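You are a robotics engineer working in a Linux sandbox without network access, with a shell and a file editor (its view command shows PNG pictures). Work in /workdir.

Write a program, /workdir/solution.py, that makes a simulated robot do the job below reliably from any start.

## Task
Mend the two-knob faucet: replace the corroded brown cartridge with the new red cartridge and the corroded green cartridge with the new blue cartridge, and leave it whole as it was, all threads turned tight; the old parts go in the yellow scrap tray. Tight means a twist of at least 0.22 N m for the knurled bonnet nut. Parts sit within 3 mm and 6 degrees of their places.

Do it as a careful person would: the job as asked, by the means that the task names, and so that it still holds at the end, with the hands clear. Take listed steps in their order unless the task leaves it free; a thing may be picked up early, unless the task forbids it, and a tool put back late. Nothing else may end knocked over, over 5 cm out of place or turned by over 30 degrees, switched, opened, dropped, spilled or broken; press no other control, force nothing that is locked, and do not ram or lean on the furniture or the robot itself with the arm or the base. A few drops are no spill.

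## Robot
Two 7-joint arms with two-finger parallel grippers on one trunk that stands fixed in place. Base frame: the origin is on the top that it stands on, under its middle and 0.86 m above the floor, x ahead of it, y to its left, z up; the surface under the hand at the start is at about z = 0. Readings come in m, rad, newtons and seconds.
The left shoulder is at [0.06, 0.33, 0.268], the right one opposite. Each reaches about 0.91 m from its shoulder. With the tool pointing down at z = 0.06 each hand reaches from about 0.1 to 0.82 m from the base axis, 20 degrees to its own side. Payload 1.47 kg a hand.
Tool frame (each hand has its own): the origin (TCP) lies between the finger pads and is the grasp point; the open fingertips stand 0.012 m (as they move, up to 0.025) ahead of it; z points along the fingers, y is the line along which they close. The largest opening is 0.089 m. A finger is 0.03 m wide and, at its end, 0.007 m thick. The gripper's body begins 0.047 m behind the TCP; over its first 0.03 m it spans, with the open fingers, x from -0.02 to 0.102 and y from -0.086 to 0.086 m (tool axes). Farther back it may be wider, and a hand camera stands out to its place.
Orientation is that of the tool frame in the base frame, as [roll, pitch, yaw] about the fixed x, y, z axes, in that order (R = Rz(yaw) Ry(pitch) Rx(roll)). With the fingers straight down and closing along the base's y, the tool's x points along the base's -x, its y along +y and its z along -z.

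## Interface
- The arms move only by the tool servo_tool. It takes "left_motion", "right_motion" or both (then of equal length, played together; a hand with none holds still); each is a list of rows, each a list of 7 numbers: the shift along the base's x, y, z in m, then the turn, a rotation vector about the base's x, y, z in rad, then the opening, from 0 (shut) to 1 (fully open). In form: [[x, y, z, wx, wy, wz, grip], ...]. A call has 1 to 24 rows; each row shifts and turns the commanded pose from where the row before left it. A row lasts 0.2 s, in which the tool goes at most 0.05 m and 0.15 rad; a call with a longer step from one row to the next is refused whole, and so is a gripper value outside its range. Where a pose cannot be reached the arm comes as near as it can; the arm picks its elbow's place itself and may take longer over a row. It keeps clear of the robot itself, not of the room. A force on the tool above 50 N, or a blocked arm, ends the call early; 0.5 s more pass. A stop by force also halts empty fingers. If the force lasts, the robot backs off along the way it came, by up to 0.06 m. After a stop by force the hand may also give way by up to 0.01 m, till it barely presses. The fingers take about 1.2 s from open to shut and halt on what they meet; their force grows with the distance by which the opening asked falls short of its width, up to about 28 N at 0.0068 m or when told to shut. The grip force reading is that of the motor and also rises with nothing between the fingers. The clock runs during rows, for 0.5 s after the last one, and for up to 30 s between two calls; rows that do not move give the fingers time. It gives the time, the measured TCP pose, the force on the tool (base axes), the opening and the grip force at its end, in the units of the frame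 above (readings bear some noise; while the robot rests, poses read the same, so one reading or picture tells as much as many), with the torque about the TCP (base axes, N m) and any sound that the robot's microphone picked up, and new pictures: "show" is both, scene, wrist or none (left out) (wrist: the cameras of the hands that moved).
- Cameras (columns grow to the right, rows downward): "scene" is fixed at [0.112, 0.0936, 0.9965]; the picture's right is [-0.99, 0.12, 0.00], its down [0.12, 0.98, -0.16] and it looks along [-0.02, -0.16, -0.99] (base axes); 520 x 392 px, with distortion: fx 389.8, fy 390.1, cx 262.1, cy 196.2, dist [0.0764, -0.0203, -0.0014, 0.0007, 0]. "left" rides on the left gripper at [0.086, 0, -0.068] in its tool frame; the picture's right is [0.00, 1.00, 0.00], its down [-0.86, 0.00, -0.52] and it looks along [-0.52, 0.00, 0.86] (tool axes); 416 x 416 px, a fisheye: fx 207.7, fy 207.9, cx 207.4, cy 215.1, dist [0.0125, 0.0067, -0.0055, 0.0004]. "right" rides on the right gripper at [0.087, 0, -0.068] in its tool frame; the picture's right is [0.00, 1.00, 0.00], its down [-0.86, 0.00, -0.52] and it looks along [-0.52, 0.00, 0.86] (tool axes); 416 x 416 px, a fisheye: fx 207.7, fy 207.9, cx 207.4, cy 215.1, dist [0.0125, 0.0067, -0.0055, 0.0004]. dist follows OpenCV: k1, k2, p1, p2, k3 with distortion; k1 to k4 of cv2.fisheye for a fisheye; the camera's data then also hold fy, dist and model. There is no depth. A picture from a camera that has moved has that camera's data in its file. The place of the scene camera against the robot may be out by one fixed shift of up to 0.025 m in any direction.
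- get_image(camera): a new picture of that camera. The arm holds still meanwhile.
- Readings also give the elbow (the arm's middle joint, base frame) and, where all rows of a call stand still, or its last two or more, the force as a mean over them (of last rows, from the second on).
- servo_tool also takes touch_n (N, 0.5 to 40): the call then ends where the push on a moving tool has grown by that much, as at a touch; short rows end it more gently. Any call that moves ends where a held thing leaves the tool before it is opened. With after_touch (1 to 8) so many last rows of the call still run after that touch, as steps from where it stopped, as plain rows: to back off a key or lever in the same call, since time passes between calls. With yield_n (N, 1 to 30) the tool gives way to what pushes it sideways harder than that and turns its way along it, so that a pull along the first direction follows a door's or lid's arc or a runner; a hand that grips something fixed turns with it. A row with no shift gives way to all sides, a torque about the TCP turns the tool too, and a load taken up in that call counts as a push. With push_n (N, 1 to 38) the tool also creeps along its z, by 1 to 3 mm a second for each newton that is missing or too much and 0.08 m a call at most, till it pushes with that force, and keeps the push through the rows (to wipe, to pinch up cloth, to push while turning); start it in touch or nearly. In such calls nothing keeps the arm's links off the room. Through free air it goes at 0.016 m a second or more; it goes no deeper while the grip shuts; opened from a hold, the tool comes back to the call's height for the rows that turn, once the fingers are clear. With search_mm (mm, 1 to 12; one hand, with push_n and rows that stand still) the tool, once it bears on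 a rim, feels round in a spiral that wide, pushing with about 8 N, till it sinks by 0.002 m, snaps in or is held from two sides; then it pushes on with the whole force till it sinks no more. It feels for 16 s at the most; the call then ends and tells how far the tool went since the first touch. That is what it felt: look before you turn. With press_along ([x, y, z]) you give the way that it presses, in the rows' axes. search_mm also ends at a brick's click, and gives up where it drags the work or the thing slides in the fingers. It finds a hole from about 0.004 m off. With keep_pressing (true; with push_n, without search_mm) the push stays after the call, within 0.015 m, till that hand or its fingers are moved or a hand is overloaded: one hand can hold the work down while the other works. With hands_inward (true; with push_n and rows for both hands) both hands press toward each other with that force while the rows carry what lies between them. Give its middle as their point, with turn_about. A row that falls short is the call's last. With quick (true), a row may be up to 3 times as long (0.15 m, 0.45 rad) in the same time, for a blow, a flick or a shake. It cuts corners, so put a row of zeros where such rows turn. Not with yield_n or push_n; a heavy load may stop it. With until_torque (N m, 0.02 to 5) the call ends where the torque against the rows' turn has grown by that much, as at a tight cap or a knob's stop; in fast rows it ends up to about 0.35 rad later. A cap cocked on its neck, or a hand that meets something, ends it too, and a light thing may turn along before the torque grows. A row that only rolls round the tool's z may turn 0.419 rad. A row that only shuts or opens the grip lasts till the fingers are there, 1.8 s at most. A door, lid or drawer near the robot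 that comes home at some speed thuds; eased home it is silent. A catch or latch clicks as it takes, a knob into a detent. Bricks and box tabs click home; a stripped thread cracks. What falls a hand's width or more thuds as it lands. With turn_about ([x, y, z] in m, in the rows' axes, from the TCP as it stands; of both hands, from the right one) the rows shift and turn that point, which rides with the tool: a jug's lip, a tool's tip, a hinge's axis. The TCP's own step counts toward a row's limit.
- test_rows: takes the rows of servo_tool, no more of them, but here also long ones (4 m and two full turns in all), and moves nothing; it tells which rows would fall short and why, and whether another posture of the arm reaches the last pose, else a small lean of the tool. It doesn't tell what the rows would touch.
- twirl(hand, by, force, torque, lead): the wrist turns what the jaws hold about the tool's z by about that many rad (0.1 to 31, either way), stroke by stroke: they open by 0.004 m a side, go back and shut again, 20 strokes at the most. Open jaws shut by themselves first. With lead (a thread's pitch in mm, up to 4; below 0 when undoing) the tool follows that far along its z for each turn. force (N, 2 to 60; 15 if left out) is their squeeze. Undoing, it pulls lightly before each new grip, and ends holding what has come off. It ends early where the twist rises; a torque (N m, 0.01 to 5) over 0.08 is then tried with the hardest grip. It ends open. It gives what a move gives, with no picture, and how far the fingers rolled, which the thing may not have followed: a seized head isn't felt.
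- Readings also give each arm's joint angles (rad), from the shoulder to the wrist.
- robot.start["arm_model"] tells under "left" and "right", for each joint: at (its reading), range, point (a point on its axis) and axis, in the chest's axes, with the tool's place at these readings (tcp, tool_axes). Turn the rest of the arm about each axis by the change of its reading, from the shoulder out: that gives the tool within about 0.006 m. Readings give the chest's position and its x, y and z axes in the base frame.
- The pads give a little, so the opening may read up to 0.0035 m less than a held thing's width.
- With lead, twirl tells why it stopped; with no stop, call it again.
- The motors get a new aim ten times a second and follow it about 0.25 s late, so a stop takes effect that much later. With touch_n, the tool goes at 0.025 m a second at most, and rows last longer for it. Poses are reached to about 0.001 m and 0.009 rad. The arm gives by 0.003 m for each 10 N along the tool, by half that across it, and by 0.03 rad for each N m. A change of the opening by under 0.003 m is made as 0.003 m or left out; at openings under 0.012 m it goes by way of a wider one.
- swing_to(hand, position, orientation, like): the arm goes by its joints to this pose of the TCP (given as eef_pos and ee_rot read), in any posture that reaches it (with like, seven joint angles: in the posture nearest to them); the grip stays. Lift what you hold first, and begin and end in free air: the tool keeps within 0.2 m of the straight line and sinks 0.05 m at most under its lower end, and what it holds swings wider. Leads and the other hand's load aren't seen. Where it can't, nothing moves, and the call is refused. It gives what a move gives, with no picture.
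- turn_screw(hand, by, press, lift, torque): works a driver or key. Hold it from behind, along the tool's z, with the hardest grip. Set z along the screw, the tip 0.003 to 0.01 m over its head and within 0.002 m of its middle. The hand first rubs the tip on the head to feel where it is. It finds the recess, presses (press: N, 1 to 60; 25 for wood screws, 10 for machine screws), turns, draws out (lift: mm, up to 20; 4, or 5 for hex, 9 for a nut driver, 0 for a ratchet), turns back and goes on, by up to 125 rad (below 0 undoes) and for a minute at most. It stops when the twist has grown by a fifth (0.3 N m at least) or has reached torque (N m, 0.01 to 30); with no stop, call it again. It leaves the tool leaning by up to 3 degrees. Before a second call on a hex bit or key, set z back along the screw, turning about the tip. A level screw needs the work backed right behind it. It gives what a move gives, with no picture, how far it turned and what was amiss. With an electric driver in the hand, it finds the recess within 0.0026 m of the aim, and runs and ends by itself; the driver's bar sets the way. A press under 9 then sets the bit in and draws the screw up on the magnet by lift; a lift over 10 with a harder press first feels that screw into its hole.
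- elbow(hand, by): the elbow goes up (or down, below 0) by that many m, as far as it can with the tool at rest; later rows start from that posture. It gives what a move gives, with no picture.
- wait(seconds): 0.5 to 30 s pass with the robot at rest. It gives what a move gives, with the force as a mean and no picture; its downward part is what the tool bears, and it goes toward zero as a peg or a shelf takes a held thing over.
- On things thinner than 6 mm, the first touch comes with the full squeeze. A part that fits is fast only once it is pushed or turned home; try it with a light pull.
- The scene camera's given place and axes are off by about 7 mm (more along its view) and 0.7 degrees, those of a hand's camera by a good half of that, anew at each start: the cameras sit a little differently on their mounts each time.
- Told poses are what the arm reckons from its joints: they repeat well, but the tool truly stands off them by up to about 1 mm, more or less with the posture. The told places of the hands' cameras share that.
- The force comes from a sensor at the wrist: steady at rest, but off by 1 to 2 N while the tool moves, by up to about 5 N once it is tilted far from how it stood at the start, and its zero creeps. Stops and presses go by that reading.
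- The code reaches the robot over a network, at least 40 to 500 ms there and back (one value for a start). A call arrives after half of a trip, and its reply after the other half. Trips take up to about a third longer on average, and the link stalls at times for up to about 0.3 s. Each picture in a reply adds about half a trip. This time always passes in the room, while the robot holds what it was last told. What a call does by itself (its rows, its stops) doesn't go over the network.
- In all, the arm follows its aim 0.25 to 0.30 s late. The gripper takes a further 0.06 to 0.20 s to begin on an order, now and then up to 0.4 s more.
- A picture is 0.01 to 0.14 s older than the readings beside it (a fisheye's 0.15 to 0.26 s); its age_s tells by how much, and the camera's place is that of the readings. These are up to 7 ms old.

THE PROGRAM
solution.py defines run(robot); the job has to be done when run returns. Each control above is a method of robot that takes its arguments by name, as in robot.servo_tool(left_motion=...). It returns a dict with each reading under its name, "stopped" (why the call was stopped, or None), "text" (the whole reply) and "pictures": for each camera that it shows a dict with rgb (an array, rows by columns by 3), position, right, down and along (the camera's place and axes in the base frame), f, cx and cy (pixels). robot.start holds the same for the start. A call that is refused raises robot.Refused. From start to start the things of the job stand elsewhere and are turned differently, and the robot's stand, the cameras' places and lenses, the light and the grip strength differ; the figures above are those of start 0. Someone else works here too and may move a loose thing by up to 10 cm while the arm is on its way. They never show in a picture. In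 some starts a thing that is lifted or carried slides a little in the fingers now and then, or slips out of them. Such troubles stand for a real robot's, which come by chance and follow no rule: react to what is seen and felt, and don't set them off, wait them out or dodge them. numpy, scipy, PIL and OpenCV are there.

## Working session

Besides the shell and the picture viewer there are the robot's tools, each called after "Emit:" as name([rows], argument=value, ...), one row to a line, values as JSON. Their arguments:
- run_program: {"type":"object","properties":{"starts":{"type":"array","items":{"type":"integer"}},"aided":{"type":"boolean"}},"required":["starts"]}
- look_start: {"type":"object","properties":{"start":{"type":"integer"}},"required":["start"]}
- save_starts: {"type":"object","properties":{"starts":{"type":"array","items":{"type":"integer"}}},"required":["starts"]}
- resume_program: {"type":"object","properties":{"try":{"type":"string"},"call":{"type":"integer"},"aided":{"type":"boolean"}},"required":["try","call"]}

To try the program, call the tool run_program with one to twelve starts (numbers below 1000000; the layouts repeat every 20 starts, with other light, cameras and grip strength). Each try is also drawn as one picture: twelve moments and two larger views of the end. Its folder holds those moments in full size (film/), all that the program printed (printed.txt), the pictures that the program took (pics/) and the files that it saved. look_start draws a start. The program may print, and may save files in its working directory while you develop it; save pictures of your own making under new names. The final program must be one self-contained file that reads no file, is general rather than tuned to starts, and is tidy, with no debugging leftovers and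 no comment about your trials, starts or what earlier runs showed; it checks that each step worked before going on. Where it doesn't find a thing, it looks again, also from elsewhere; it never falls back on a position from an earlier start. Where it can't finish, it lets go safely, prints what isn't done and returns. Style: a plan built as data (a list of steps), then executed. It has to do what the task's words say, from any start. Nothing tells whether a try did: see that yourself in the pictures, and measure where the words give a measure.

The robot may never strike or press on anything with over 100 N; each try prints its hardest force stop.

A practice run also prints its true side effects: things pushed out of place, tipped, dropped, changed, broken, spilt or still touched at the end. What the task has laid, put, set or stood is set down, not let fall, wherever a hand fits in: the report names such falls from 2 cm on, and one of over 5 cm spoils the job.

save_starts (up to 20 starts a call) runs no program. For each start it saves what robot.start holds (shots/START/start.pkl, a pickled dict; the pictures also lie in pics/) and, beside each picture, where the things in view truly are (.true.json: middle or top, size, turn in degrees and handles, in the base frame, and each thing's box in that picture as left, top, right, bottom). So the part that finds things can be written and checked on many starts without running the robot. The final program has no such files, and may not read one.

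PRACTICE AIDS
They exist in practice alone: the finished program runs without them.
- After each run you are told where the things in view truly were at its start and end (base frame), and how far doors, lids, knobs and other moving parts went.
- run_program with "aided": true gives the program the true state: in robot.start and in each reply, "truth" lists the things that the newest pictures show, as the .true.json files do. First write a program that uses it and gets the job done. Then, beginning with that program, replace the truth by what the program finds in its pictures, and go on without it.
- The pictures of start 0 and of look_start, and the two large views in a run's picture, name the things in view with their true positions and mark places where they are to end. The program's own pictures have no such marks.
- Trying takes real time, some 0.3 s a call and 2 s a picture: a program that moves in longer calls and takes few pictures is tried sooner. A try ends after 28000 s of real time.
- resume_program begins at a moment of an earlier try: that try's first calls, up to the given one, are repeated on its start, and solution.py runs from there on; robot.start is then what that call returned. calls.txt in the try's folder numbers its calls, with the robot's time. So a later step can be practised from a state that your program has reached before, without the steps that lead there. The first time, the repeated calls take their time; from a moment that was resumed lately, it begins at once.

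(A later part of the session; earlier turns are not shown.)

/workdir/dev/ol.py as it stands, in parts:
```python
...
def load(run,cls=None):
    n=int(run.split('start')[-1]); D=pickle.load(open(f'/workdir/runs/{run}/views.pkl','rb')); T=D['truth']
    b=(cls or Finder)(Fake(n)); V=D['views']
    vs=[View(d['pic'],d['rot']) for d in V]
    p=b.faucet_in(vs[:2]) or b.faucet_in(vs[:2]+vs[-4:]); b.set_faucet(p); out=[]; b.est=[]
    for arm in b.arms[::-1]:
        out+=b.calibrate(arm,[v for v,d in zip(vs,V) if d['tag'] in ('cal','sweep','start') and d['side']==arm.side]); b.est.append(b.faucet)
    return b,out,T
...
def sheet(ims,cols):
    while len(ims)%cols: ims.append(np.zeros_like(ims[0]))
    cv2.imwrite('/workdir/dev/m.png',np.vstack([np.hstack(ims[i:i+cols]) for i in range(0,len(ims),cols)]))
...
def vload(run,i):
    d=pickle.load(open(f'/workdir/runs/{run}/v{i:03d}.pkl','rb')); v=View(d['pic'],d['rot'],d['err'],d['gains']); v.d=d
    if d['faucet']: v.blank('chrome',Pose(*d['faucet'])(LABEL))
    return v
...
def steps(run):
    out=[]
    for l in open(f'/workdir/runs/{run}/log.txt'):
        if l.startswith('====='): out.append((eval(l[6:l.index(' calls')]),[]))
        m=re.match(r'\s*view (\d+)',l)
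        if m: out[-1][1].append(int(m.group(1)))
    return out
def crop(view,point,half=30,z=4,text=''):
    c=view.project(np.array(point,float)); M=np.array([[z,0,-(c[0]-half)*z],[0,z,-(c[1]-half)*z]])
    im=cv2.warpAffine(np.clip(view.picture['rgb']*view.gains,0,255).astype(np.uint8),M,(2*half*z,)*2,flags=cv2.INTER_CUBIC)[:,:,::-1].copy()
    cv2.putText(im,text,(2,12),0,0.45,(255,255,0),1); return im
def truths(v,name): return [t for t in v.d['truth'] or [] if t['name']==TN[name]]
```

```bash
cd /workdir; cat > /tmp/a.py <<'E'
exec(open('/workdir/dev/ol.py').read())
for run,rng,name in (('045_start81',range(58,80),'new red cartridge'),('045_start87',range(74,88),'new blue cartridge')):
  for i in rng:
    d=pickle.load(open(f'/workdir/runs/{run}/v{i:03d}.pkl','rb'))
    print(run,i,[(t['centre'],t.get('tilt'),t.get('yaw')) for t in d['truth'] or [] if t['name']==name],[(t['centre'],t['tilt']) for t in d['truth'] if t['name']=='faucet body'])
E
python3 /tmp/a.py; grep -h "SLIDE -0.0[0-9]* 28" runs/04[05]_*/log.txt | sed 's/  */ /g' | cut -c1-260
```

```text
045_start81 58 [([0.338, 0.12, 0.121], 0, -44.0)] [([0.336, 0.07, 0.045], 0)]
045_start81 59 [([0.339, 0.12, 0.093], 10, -45.0)] [([0.336, 0.071, 0.045], 0)]
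045_start81 60 [([0.339, 0.12, 0.093], 10, -45.0)] [([0.336, 0.071, 0.045], 0)]
045_start81 61 [([0.34, 0.119, 0.094], 9, -45.0)] [([0.336, 0.069, 0.045], 0)]
045_start81 62 [([0.34, 0.119, 0.094], 9, -45.0)] [([0.336, 0.069, 0.045], 0)]
045_start81 63 [([0.271, -0.05, 0.042], 0, -74.0)] [([0.337, 0.07, 0.045], 0)]
045_start81 64 [([0.271, -0.05, 0.042], 0, -74.0)] [([0.337, 0.07, 0.045], 0)]
045_start81 65 [([0.271, -0.05, 0.042], 0, -74.0)] [([0.337, 0.07, 0.045], 0)]
045_start81 66 [([0.271, -0.05, 0.042], 0, -74.0)] [([0.337, 0.07, 0.045], 0)]
045_start81 67 [([0.337, 0.12, 0.122], 0, -74.0)] [([0.337, 0.07, 0.045], 0)]
045_start81 68 [([0.34, 0.12, 0.091], 8, -76.0)] [([0.337, 0.07, 0.045], 0)]
045_start81 69 [([0.34, 0.12, 0.091], 8, -76.0)] [([0.337, 0.07, 0.045], 0)]
045_start81 70 [([0.34, 0.12, 0.093], 8, -76.0)] [([0.337, 0.07, 0.045], 0)]
045_start81 71 [([0.34, 0.12, 0.093], 8, -76.0)] [([0.337, 0.07, 0.045], 0)]
045_start81 72 [([0.281, -0.058, 0.042], 0, -106.0)] [([0.337, 0.07, 0.045], 0)]
045_start81 73 [([0.281, -0.058, 0.042], 0, -106.0)] [([0.337, 0.07, 0.045], 0)]
045_start81 74 [([0.281, -0.058, 0.042], 0, -106.0)] [([0.337, 0.07, 0.045], 0)]
045_start81 75 [([0.281, -0.058, 0.042], 0, -106.0)] [([0.337, 0.07, 0.045], 0)]
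045_start81 76 [([0.338, 0.12, 0.121], 0, -106.0)] [([0.337, 0.07, 0.045], 0)]
045_start81 77 [([0.338, 0.121, 0.083], 4, -106.0)] [([0.337, 0.07, 0.045], 0)]
045_start81 78 [([0.338, 0.121, 0.083], 4, -106.0)] [([0.337, 0.07, 0.045], 0)]
045_start81 79 [([0.338, 0.121, 0.083], 4, -106.0)] [([0.337, 0.07, 0.045], 0)]
045_start87 74 [([0.288, -0.13, 0.121], 1, -3.0)] [([0.287, -0.079, 0.045], 0)]
045_start87 75 [([0.289, -0.13, 0.093], 9, -6.0)] [([0.286, -0.08, 0.045], 0)]
045_start87 76 [([0.289, -0.13, 0.093], 9, -6.0)] [([0.286, -0.08, 0.045], 0)]
045_start87 77 [([0.289, -0.129, 0.093], 9, -6.0)] [([0.286, -0.079, 0.045], 0)]
045_start87 78 [([0.289, -0.129, 0.093], 9, -6.0)] [([0.286, -0.079, 0.045], 0)]
045_start87 79 [([0.287, 0.041, 0.042], 0, 22.0)] [([0.287, -0.079, 0.045], 0)]
045_start87 80 [([0.287, 0.041, 0.042], 0, 22.0)] [([0.287, -0.079, 0.045], 0)]
045_start87 81 [([0.287, 0.041, 0.042], 0, 22.0)] [([0.287, -0.079, 0.045], 0)]
045_start87 82 [([0.287, 0.041, 0.042], 0, 22.0)] [([0.287, -0.079, 0.045], 0)]
045_start87 83 [([0.285, -0.13, 0.122], 1, 22.0)] [([0.287, -0.079, 0.045], 0)]
045_start87 84 [([0.287, -0.131, 0.082], 0, 23.0)] [([0.286, -0.08, 0.045], 0)]
045_start87 85 [([0.287, -0.131, 0.082], 0, 23.0)] [([0.286, -0.08, 0.045], 0)]
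045_start87 86 [([0.287, -0.131, 0.082], 0, 23.0)] [([0.286, -0.08, 0.045], 0)]
045_start87 87 [([0.287, -0.131, 0.082], 0, 23.0)] [([0.286, -0.08, 0.045], 0)]
 #439 l SLIDE -0.0221 28 [0.3372 0.0207 0.127 ] -> [0.3361 0.0208 0.1047] g 0.0147 127:2/1 127:7/3 125:7/1 124:11/3 124:14/3 122:14/1 119:13/1 116:13/0 114:14/0 111:14/1 109:13/1 108:16/1 108:22/4 106:24/3 105:25/1 105:-2/3
 #706 l SLIDE -0.0236 28 [ 0.3374 -0.0809 0.1286] -> [ 0.3369 -0.0811 0.1047] g 0.0147 129:4/1 128:9/3 127:10/2 125:9/1 124:12/1 124:16/2 123:19/2 121:19/2 118:18/0 116:18/0 113:18/0 110:18/0 108:18/0 107:20/1 106:24/3 105:25/2 105:-1/3
 #480 l SLIDE -0.0225 28 [0.2879 0.0703 0.1272] -> [0.2885 0.07 0.1042] g 0.0147 127:2/2 127:6/2 125:8/2 124:12/3 123:11/1 120:10/1 117:11/1 115:11/1 112:10/1 110:11/0 108:11/0 107:18/4 107:21/3 107:24/2 105:26/2 104:27/1 104:-2/3
 #804 l SLIDE -0.0228 28 [ 0.2898 -0.033 0.128 ] -> [ 0.2901 -0.0326 0.1045] g 0.0147 128:2/3 128:7/3 126:7/1 125:9/1 125:14/3 123:14/1 121:15/1 118:15/1 116:14/1 113:14/0 111:14/0 108:14/0 108:18/2 108:22/2 106:25/2 104:26/2 104:-3/1
 #643 l SLIDE -0.0233 28 [0.3384 0.1202 0.1289] -> [0.339 0.1192 0.1046] g 0.0147 129:6/3 128:8/2 127:8/1 125:13/2 125:15/2 123:17/2 120:16/1 118:16/1 115:16/1 113:15/1 110:16/1 108:18/2 108:23/3 106:25/2 105:26/1 105:1/1
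 #888 l SLIDE -0.0236 28 [0.338 0.0195 0.1285] -> [0.3374 0.0183 0.1043] g 0.0147 128:6/2 128:10/2 127:11/1 125:13/2 125:17/2 124:22/2 122:21/1 119:20/1 117:20/1 115:20/1 112:20/1 109:21/1 107:22/1 106:25/3 104:26/2 104:1/1
 #545 l SLIDE -0.023 28 [0.2854 0.0728 0.1281] -> [0.2856 0.0714 0.1037] g 0.0148 129:-0/1 128:4/2 126:4/2 125:6/1 124:9/1 122:9/0 119:9/0 116:9/0 114:9/0 111:8/1 109:8/0 108:13/3 107:16/3 107:22/4 107:24/3 106:25/1 103:27/3 104:-7/3
 #836 l SLIDE -0.0235 28 [ 0.286 -0.0297 0.1284] -> [ 0.2857 -0.0283 0.1055] g 0.0148 128:-0/1 128:4/3 124:2/1 124:8/2 122:10/1 120:10/0 118:10/1 114:9/0 112:9/1 110:10/1 107:10/1 107:17/4 107:21/4 107:25/3 105:23/1 106:-1/2
 #597 r SLIDE -0.0234 28 [ 0.2861 -0.0294 0.1288] -> [ 0.2862 -0.0287 0.1048] g 0.0148 129:1/4 129:4/2 127:4/0 125:6/1 124:9/1 122:8/2 120:8/1 117:8/1 115:8/1 112:8/1 109:8/1 108:10/1 108:17/3 108:21/4 108:23/1 106:25/2 105:26/2 105:-5/3
 #831 r SLIDE -0.0221 28 [ 0.2867 -0.129 0.1276] -> [ 0.2859 -0.1296 0.1043] g 0.0148 128:2/1 127:8/4 125:7/1 125:12/3 123:12/1 121:12/1 118:12/1 115:12/0 113:12/1 110:13/2 108:12/1 108:17/2 108:22/4 106:24/3 104:25/2 104:-2/1
 #444 l SLIDE -0.023 28 [0.3351 0.171 0.1277] -> [0.335 0.1709 0.1031] g 0.0149 128:5/3 127:8/3 126:10/2 124:10/1 124:16/3 123:18/2 121:17/1 118:17/1 116:17/1 113:17/1 110:17/1 108:17/2 107:22/3 107:25/2 105:25/1 103:26/0 103:-2/1
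 #684 l SLIDE -0.0228 28 [0.3346 0.0678 0.1285] -> [0.3344 0.0671 0.1053] g 0.0149 128:6/3 128:9/2 127:8/1 125:12/2 125:15/2 123:16/2 121:16/1 118:16/0 116:16/1 114:16/1 111:16/1 108:16/0 108:23/4 108:25/2 105:25/1 105:-2/2
 #545 l SLIDE -0.022 28 [0.3364 0.0716 0.1269] -> [0.3351 0.0718 0.1043] g 0.0149 127:2/3 126:5/1 124:6/1 124:10/3 122:9/1 119:9/1 117:9/0 114:9/1 112:9/1 109:9/1 107:10/1 107:16/4 107:19/2 106:24/4 105:25/1 104:26/1 104:-4/1
 #768 l SLIDE -0.0232 28 [ 0.3367 -0.0308 0.128 ] -> [ 0.3353 -0.0297 0.104 ] g 0.0149 128:4/3 128:8/2 126:9/1 124:10/2 124:14/2 123:18/3 122:17/1 118:17/1 117:17/1 114:17/1 111:17/1 109:17/0 107:19/2 107:24/3 105:25/2 104:25/0 104:-1/2
 #443 l SLIDE -0.0219 28 [0.2852 0.0704 0.1263] -> [0.2868 0.0701 0.1034] g 0.0149 126:2/3 125:5/1 124:6/0 123:10/2 121:11/1 118:10/0 116:11/1 113:10/1 111:10/1 109:11/1 107:13/2 106:19/4 106:22/2 106:25/2 103:27/2 103:-1/2
 #683 l SLIDE -0.0213 28 [ 0.2862 -0.0318 0.127 ] -> [ 0.2871 -0.0308 0.1039] g 0.0149 127:-1/1 127:4/3 126:8/3 126:10/1 124:12/3 122:12/1 119:12/1 117:12/1 114:12/0 112:12/1 109:12/0 108:16/3 108:21/3 108:25/2 106:25/0 104:27/1 104:-4/2
 #603 l SLIDE -0.0234 28 [0.2871 0.0693 0.1285] -> [0.2879 0.0709 0.1048] g 0.0148 128:5/2 128:10/2 127:10/1 125:11/1 125:16/3 124:20/4 122:19/2 120:19/0 117:18/0 114:18/1 111:18/1 110:19/1 108:19/1 107:25/3 105:25/1 105:26/1 105:-0/2
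 #944 l SLIDE -0.0218 28 [ 0.2866 -0.032 0.1269] -> [ 0.2875 -0.0305 0.1048] g 0.0148 127:-1/2 127:5/3 126:5/2 125:9/3 124:11/2 122:10/1 119:10/1 117:10/0 114:10/1 112:11/1 108:10/1 108:12/1 108:17/2 108:21/4 107:24/3 105:25/2 105:26/2 105:-5/1
 #622 l SLIDE -0.0145 28 [0.3382 0.1231 0.1193] -> [0.3394 0.1221 0.1161] g 0.0148 119:14/2 118:19/1 118:21/2 117:28/4 116:26/3 116:27/0 116:29/2 116:10/5
 #801 l SLIDE -0.0172 28 [0.3373 0.1177 0.1221] -> [0.3397 0.1198 0.1144] g 0.0148 122:6/3 122:12/4 122:15/3 122:18/4 121:21/2 119:20/2 117:23/2 116:25/3 115:28/3 114:29/1 114:-0/4
 #976 l SLIDE -0.0227 28 [0.3378 0.1201 0.127 ] -> [0.3383 0.1215 0.1044] g 0.0148 127:6/2 127:9/3 127:12/2 124:11/0 123:16/3 123:19/2 122:21/2 113:8/4 109:7/2 109:13/4 109:19/4 109:20/1 108:23/1 106:25/2 104:26/2 104:28/2 104:-3/3
 #1297 l SLIDE -0.0222 28 [0.3377 0.0176 0.1271] -> [0.3384 0.0191 0.1045] g 0.0148 127:7/3 127:9/2 126:9/1 124:12/3 124:15/3 123:18/2 121:17/1 118:16/1 116:18/1 114:18/1 113:22/3 110:21/1 107:20/1 107:23/1 106:26/2 105:26/2 104:28/1 104:-3/3
 #818 l SLIDE -0.0228 28 [0.2876 0.122 0.1279] -> [0.2882 0.1218 0.1051] g 0.0149 128:-2/1 128:5/2 127:8/3 126:9/1 125:12/3 125:16/2 123:17/2 121:18/2 118:17/0 116:17/1 113:17/1 110:16/2 108:17/1 108:23/4 106:24/2 105:25/0 105:-6/1
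 #1167 l SLIDE -0.0221 28 [0.2866 0.0195 0.1268] -> [0.2863 0.0197 0.1042] g 0.0149 127:1/3 127:5/2 126:6/1 125:10/2 124:12/2 122:13/2 119:13/1 117:12/1 115:12/1 112:12/1 109:12/1 107:13/1 107:19/3 107:22/2 105:24/2 104:26/2 104:-4/1
 #514 l SLIDE -0.0206 28 [0.3381 0.1699 0.1254] -> [0.3376 0.1715 0.1047] g 0.0148 124:-4/2 124:1/3 124:5/2 124:11/5 124:14/3 123:15/1 118:12/1 118:17/1 117:17/1 113:16/0 111:17/1 109:17/1 107:18/2 106:24/3 105:25/2 105:-5/0
 #780 l SLIDE -0.023 28 [0.3384 0.0691 0.1275] -> [0.3382 0.0695 0.1039] g 0.0148 128:5/3 128:8/2 126:8/1 125:10/2 124:14/3 122:15/1 120:15/0 118:15/0 115:15/0 113:15/0 110:15/1 108:15/1 107:19/2 107:22/2 106:26/3 105:26/1 104:26/1 104:-2/1
 #555 l SLIDE -0.0235 28 [0.2856 0.0708 0.1286] -> [0.2845 0.0702 0.1047] g 0.0147 129:2/3 128:6/4 128:10/2 126:10/2 125:12/2 125:16/3 124:18/2 122:18/1 119:18/1 117:18/1 113:18/1 112:18/2 108:18/1 107:21/1 107:25/3 105:26/2 105:-2/1
 #870 l SLIDE -0.0099 28 [ 0.2858 -0.0308 0.1148] -> [ 0.2847 -0.0305 0.1045] g 0.0147 115:6/3 115:11/3 115:14/3 114:18/3 114:18/1 106:9/3 106:17/3 106:20/3 106:25/4 106:25/0 104:26/1 104:1/1
 #500 l SLIDE -0.0233 28 [0.3377 0.0192 0.1277] -> [0.3377 0.02 0.1041] g 0.0149 128:4/2 128:7/2 126:9/2 124:8/1 124:14/3 122:15/2 120:15/1 118:14/1 116:15/0 113:15/1 110:14/1 108:14/1 107:18/1 107:23/4 106:25/3 105:26/2 104:26/0 104:27/0 104:-2/2
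 #765 r SLIDE -0.0169 28 [ 0.3378 -0.0782 0.1223] -> [ 0.3356 -0.0797 0.1043] g 0.0149 122:4/2 122:10/4 120:9/2 118:9/1 116:9/1 114:9/1 111:9/1 109:10/2 107:12/2 107:17/3 107:22/4 106:24/2 104:25/3 104:-3/2
 #673 r SLIDE -0.023 28 [ 0.2861 -0.0298 0.1283] -> [ 0.2864 -0.0294 0.104 ] g 0.0148 129:-1/1 126:0/0 126:5/2 123:7/1 121:7/0 118:7/2 118:11/2 116:12/1 114:10/0 111:12/0 109:12/0 108:15/1 108:19/2 107:24/3 106:25/2 104:26/1 104:-5/0
 #917 r SLIDE -0.0226 28 [ 0.288 -0.1306 0.1276] -> [ 0.2898 -0.1313 0.1164] g 0.0148 128:2/1 128:9/4 126:10/2 125:10/1 124:13/1 123:19/2 122:19/0 120:20/0 119:24/3 118:25/0 116:28/2 116:-3/3
 #1095 r SLIDE -0.0221 28 [ 0.2865 -0.1301 0.1271] -> [ 0.2869 -0.1304 0.1045] g 0.0148 127:2/1 127:7/3 126:10/2 124:11/2 124:16/3 123:19/2 121:18/1 119:18/1 116:18/1 114:19/1 111:19/2 109:18/1 107:20/2 107:24/2 104:26/1 104:-2/2
 #573 l SLIDE -0.0225 28 [0.3359 0.0202 0.127 ] -> [0.3352 0.0211 0.1041] g 0.0147 127:1/2 127:5/3 124:5/1 124:10/3 122:9/1 120:9/1 117:9/0 115:9/1 112:9/0 110:9/1 107:9/1 107:15/3 107:18/3 107:23/4 106:23/2 104:24/0 104:-4/1
 #838 r SLIDE -0.0216 28 [ 0.335 -0.0817 0.1266] -> [ 0.3336 -0.081 0.1061] g 0.0147 127:-0/1 126:6/3 125:7/2 123:8/1 122:11/2 121:12/1 118:12/1 116:11/1 111:8/1 109:9/0 108:11/1 108:17/2 108:22/5 108:24/3 106:26/2 106:28/2 106:-4/2
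 #957 r SLIDE -0.0223 28 [ 0.3369 -0.0811 0.1272] -> [ 0.3366 -0.0808 0.1062] g 0.0147 127:-0/4 127:2/1 127:8/3 124:7/2 124:11/2 122:12/1 120:12/1 117:11/1 116:13/0 113:13/1 111:13/0 108:14/0 106:12/0 106:20/3 106:23/2 106:27/4 106:30/3 106:-5/1
 #1075 r SLIDE -0.0227 28 [ 0.3365 -0.0807 0.1274] -> [ 0.3367 -0.0806 0.1058] g 0.0147 127:0/4 127:4/2 127:7/2 124:8/2 124:9/1 123:14/3 120:11/0 119:14/1 115:13/1 112:12/0 110:12/0 108:13/1 107:13/1 106:21/5 106:23/2 106:27/3 106:28/2 106:-5/2
 #1190 r SLIDE -0.0233 28 [ 0.3374 -0.0798 0.1284] -> [ 0.3374 -0.0802 0.1057] g 0.0147 128:2/4 128:5/3 125:5/1 124:7/1 124:12/3 121:9/1 120:13/1 119:13/1 116:14/0 114:13/0 111:13/1 108:13/1 107:16/2 107:22/4 107:25/4 107:25/1 106:30/4 106:-2/2
 #1322 r SLIDE -0.0197 28 [ 0.3378 -0.08 0.1247] -> [ 0.3372 -0.0815 0.1062] g 0.0147 124:-4/2 124:1/1 124:7/4 124:12/3 123:14/3 121:13/1 120:14/2 116:13/0 114:14/1 111:13/1 108:14/1 107:16/2 107:20/3 107:26/3 106:27/3 106:27/1 106:28/1 106:31/2 106:-6/1
 #1436 r SLIDE -0.0226 28 [ 0.3378 -0.0809 0.1274] -> [ 0.3378 -0.0804 0.1058] g 0.0147 127:-2/1 127:4/3 127:8/3 124:7/1 124:10/2 123:13/2 121:13/1 119:13/1 116:13/1 114:14/1 112:14/1 109:14/1 107:15/1 107:21/3 107:24/3 106:27/3 106:29/2 106:-4/2
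 #1554 r SLIDE -0.0224 28 [ 0.3373 -0.0806 0.1273] -> [ 0.3371 -0.0808 0.1065] g 0.0147 126:-4/1 126:1/3 126:5/4 122:3/1 122:7/2 120:8/0 120:12/3 118:13/2 116:13/1 114:14/1 112:14/1 109:14/1 107:15/0 107:20/3 107:26/5 107:26/2 106:26/0 106:28/1 106:-6/1
 #652 l SLIDE -0.0233 28 [0.3367 0.0699 0.1293] -> [0.3369 0.0707 0.1054] g 0.0148 129:5/2 129:8/3 127:7/0 126:11/2 126:14/2 124:15/3 120:14/1 119:14/1 115:14/0 113:14/0 110:14/0 108:14/0 108:20/4 108:23/2 107:25/2 105:25/1 105:-2/1
 #909 l SLIDE -0.0208 28 [ 0.3362 -0.031 0.1261] -> [ 0.3361 -0.0306 0.1053] g 0.0148 126:-1/1 126:5/1 125:6/3 124:9/3 122:9/1 120:8/0 118:9/1 116:9/1 112:8/1 110:8/1 108:9/1 108:14/3 108:17/3 108:22/4 108:24/1 105:26/2 105:-4/1
 #547 l SLIDE -0.0213 28 [0.3372 0.0724 0.1268] -> [0.3364 0.0717 0.1036] g 0.0147 127:2/2 126:7/1 125:6/1 125:11/2 122:12/1 120:12/1 118:12/1 115:12/1 113:12/0 110:12/1 108:12/1 108:15/2 107:21/3 107:25/4 106:25/0 104:26/1 104:-4/3
 #798 l SLIDE -0.0223 28 [ 0.3364 -0.0291 0.1276] -> [ 0.3361 -0.0297 0.1045] g 0.015 128:2/1 127:6/2 125:5/1 124:9/2 124:12/2 122:12/2 119:12/0 117:12/1 114:12/0 111:12/0 109:12/1 108:14/1 108:19/4 107:22/1 106:24/1 105:25/1 104:-2/0
 #545 l SLIDE -0.0232 28 [0.2878 0.1195 0.1277] -> [0.2872 0.1203 0.1035] g 0.0148 128:4/2 128:8/2 126:9/2 124:11/2 124:15/2 123:18/3 120:17/2 118:17/0 116:17/0 114:17/1 111:17/2 108:17/1 107:19/1 106:25/4 105:25/2 104:26/2 104:0/0
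 #866 l SLIDE -0.0233 28 [0.2894 0.0176 0.1284] -> [0.2889 0.019 0.104 ] g 0.0148 128:4/3 128:7/3 127:9/2 125:10/1 125:14/3 124:18/3 122:17/0 120:17/1 118:17/1 116:18/1 112:17/1 110:17/0 107:20/2 107:22/1 106:24/2 104:26/1 104:-0/1
```

```bash
cd /workdir; W=200 dev/L 045_start96 "fit_knob', 'blue" | grep -vE "swing_to|^ *#" | head -40; cat > /tmp/a.py <<'E'
exec(open('/workdir/dev/ol.py').read())
run='045_start96'
S=steps(run); ims=[]
for st,vs in S:
    if st[0] in('fit_knob','sight_faucet') or st==('take_off','blue knob'):
        for i in vs:
            v=vload(run,i)
            for t in truths(v,'blue knob'):
                print(st,i,t['centre'],t['yaw'])
                if np.linalg.norm(v.origin-t['centre'])<0.2 and len(ims)<12: ims.append(crop(v,t['centre'],40,4,f'{i} {t["yaw"]}'))
sheet(ims,4)
E
python3 /tmp/a.py | awk '!s[$4$5$6$7$8]++'
```

```text
===== ('fit_knob', 'blue knob') calls 1047 t 1570.9 real 09:39:38
> fit_knob blue knob
  > bring blue knob 
    > stand_up blue knob
      > park blue knob
    > sight_faucet 
       view 81 
       view 82 
    < sight_faucet [0.2875 0.0693 0. ] yaw 0.006 ERR [0.5 0.3] ty -90.0
    > pick blue knob 
      > take_up blue knob 
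        > confirm left blue knob
           view 83 
        < confirm (False, 'q -0.72', '[0.308 -0.161 0.028] tilt 0 ERR [-6.5 -70. 0.] tt 0 ty -81.0')
        > locate blue knob
           view 84 
           view 85 
           view 86 
          > ranked blue knob 
          < ranked [('0.37', '[0.314 -0.092 0.028] tilt 0 ERR [-0.2 -1.2 -0.] tt 0 ty -81.0'), ('0.37', '[0.314 -0.092 0.028] tilt 0 ERR [-0.2 -1.3 0.] ttilt 0 tyaw -81.0')]
           view 87 
           view 88 
           view 89 
          > ranked blue knob 
          < ranked [('0.57', '[0.314 -0.092 0.028] tilt 0 ERR [-0.3 -1.2 0.] tt 0 ty -81.0'), ('0.57', '[0.314 -0.092 0.028] tilt 0 ERR [-0.3 -1.1 -0.] ttilt 0 tyaw -81.0')]
        < locate [0.314 -0.092 0.028] tilt 0 ERR [-0.3 -1.2 0.] tt 0 ty -81.0
        > confirm right blue knob
           view 90 
        < confirm (True, 'q 0.63', '[0.313 -0.091 0.028] tilt 0 ERR [-0.6 0.4 0.] tt 0 ty -81.0')
        > lower_around right blue knob 
   view 91 HELD blue knob [0.287 0.018 0.142] tilt 0 ERR [0.3 -1.4 -0.2] tt 1 ty 99.0
   FAUCET [0.2875 0.0693 0. ] yaw 0.006 ERR [0.5 0.3] ty -90.0
  > feel_in right 
  > press blue knob
  < press (-0.0001, True)
===== ('sight_faucet',) calls 1140 t 1716.0 real 09:43:12
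> sight_faucet 
   view 92 
   view 93 
< sight_faucet [0.2876 0.0691 0. ] yaw 0.009 ERR [0.6 0.1] ty -89.0
('take_off', 'blue knob') 34 [0.285, 0.019, 0.106] -90.0
('take_off', 'blue knob') 35 [0.285, 0.019, 0.106] -90.0
('take_off', 'blue knob') 36 [0.307, -0.161, 0.028] -90.0
('fit_knob', 'red knob') 77 [0.309, -0.161, 0.028] -90.0
('fit_knob', 'red knob') 78 [0.309, -0.161, 0.028] -90.0
('fit_knob', 'red knob') 79 [0.309, -0.161, 0.028] -90.0
('fit_knob', 'red knob') 80 [0.309, -0.161, 0.028] -90.0
('fit_knob', 'blue knob') 81 [0.309, -0.162, 0.028] -90.0
('fit_knob', 'blue knob') 82 [0.309, -0.162, 0.028] -90.0
('fit_knob', 'blue knob') 83 [0.314, -0.091, 0.028] -81.0
('fit_knob', 'blue knob') 84 [0.314, -0.091, 0.028] -81.0
('fit_knob', 'blue knob') 85 [0.314, -0.091, 0.028] -81.0
('fit_knob', 'blue knob') 86 [0.314, -0.091, 0.028] -81.0
('fit_knob', 'blue knob') 87 [0.314, -0.091, 0.028] -81.0
('fit_knob', 'blue knob') 88 [0.314, -0.091, 0.028] -81.0
('fit_knob', 'blue knob') 89 [0.314, -0.091, 0.028] -81.0
('fit_knob', 'blue knob') 90 [0.314, -0.091, 0.028] -81.0
('fit_knob', 'blue knob') 91 [0.287, 0.019, 0.142] 99.0
('sight_faucet',) 92 [0.288, 0.018, 0.106] 100.0
```

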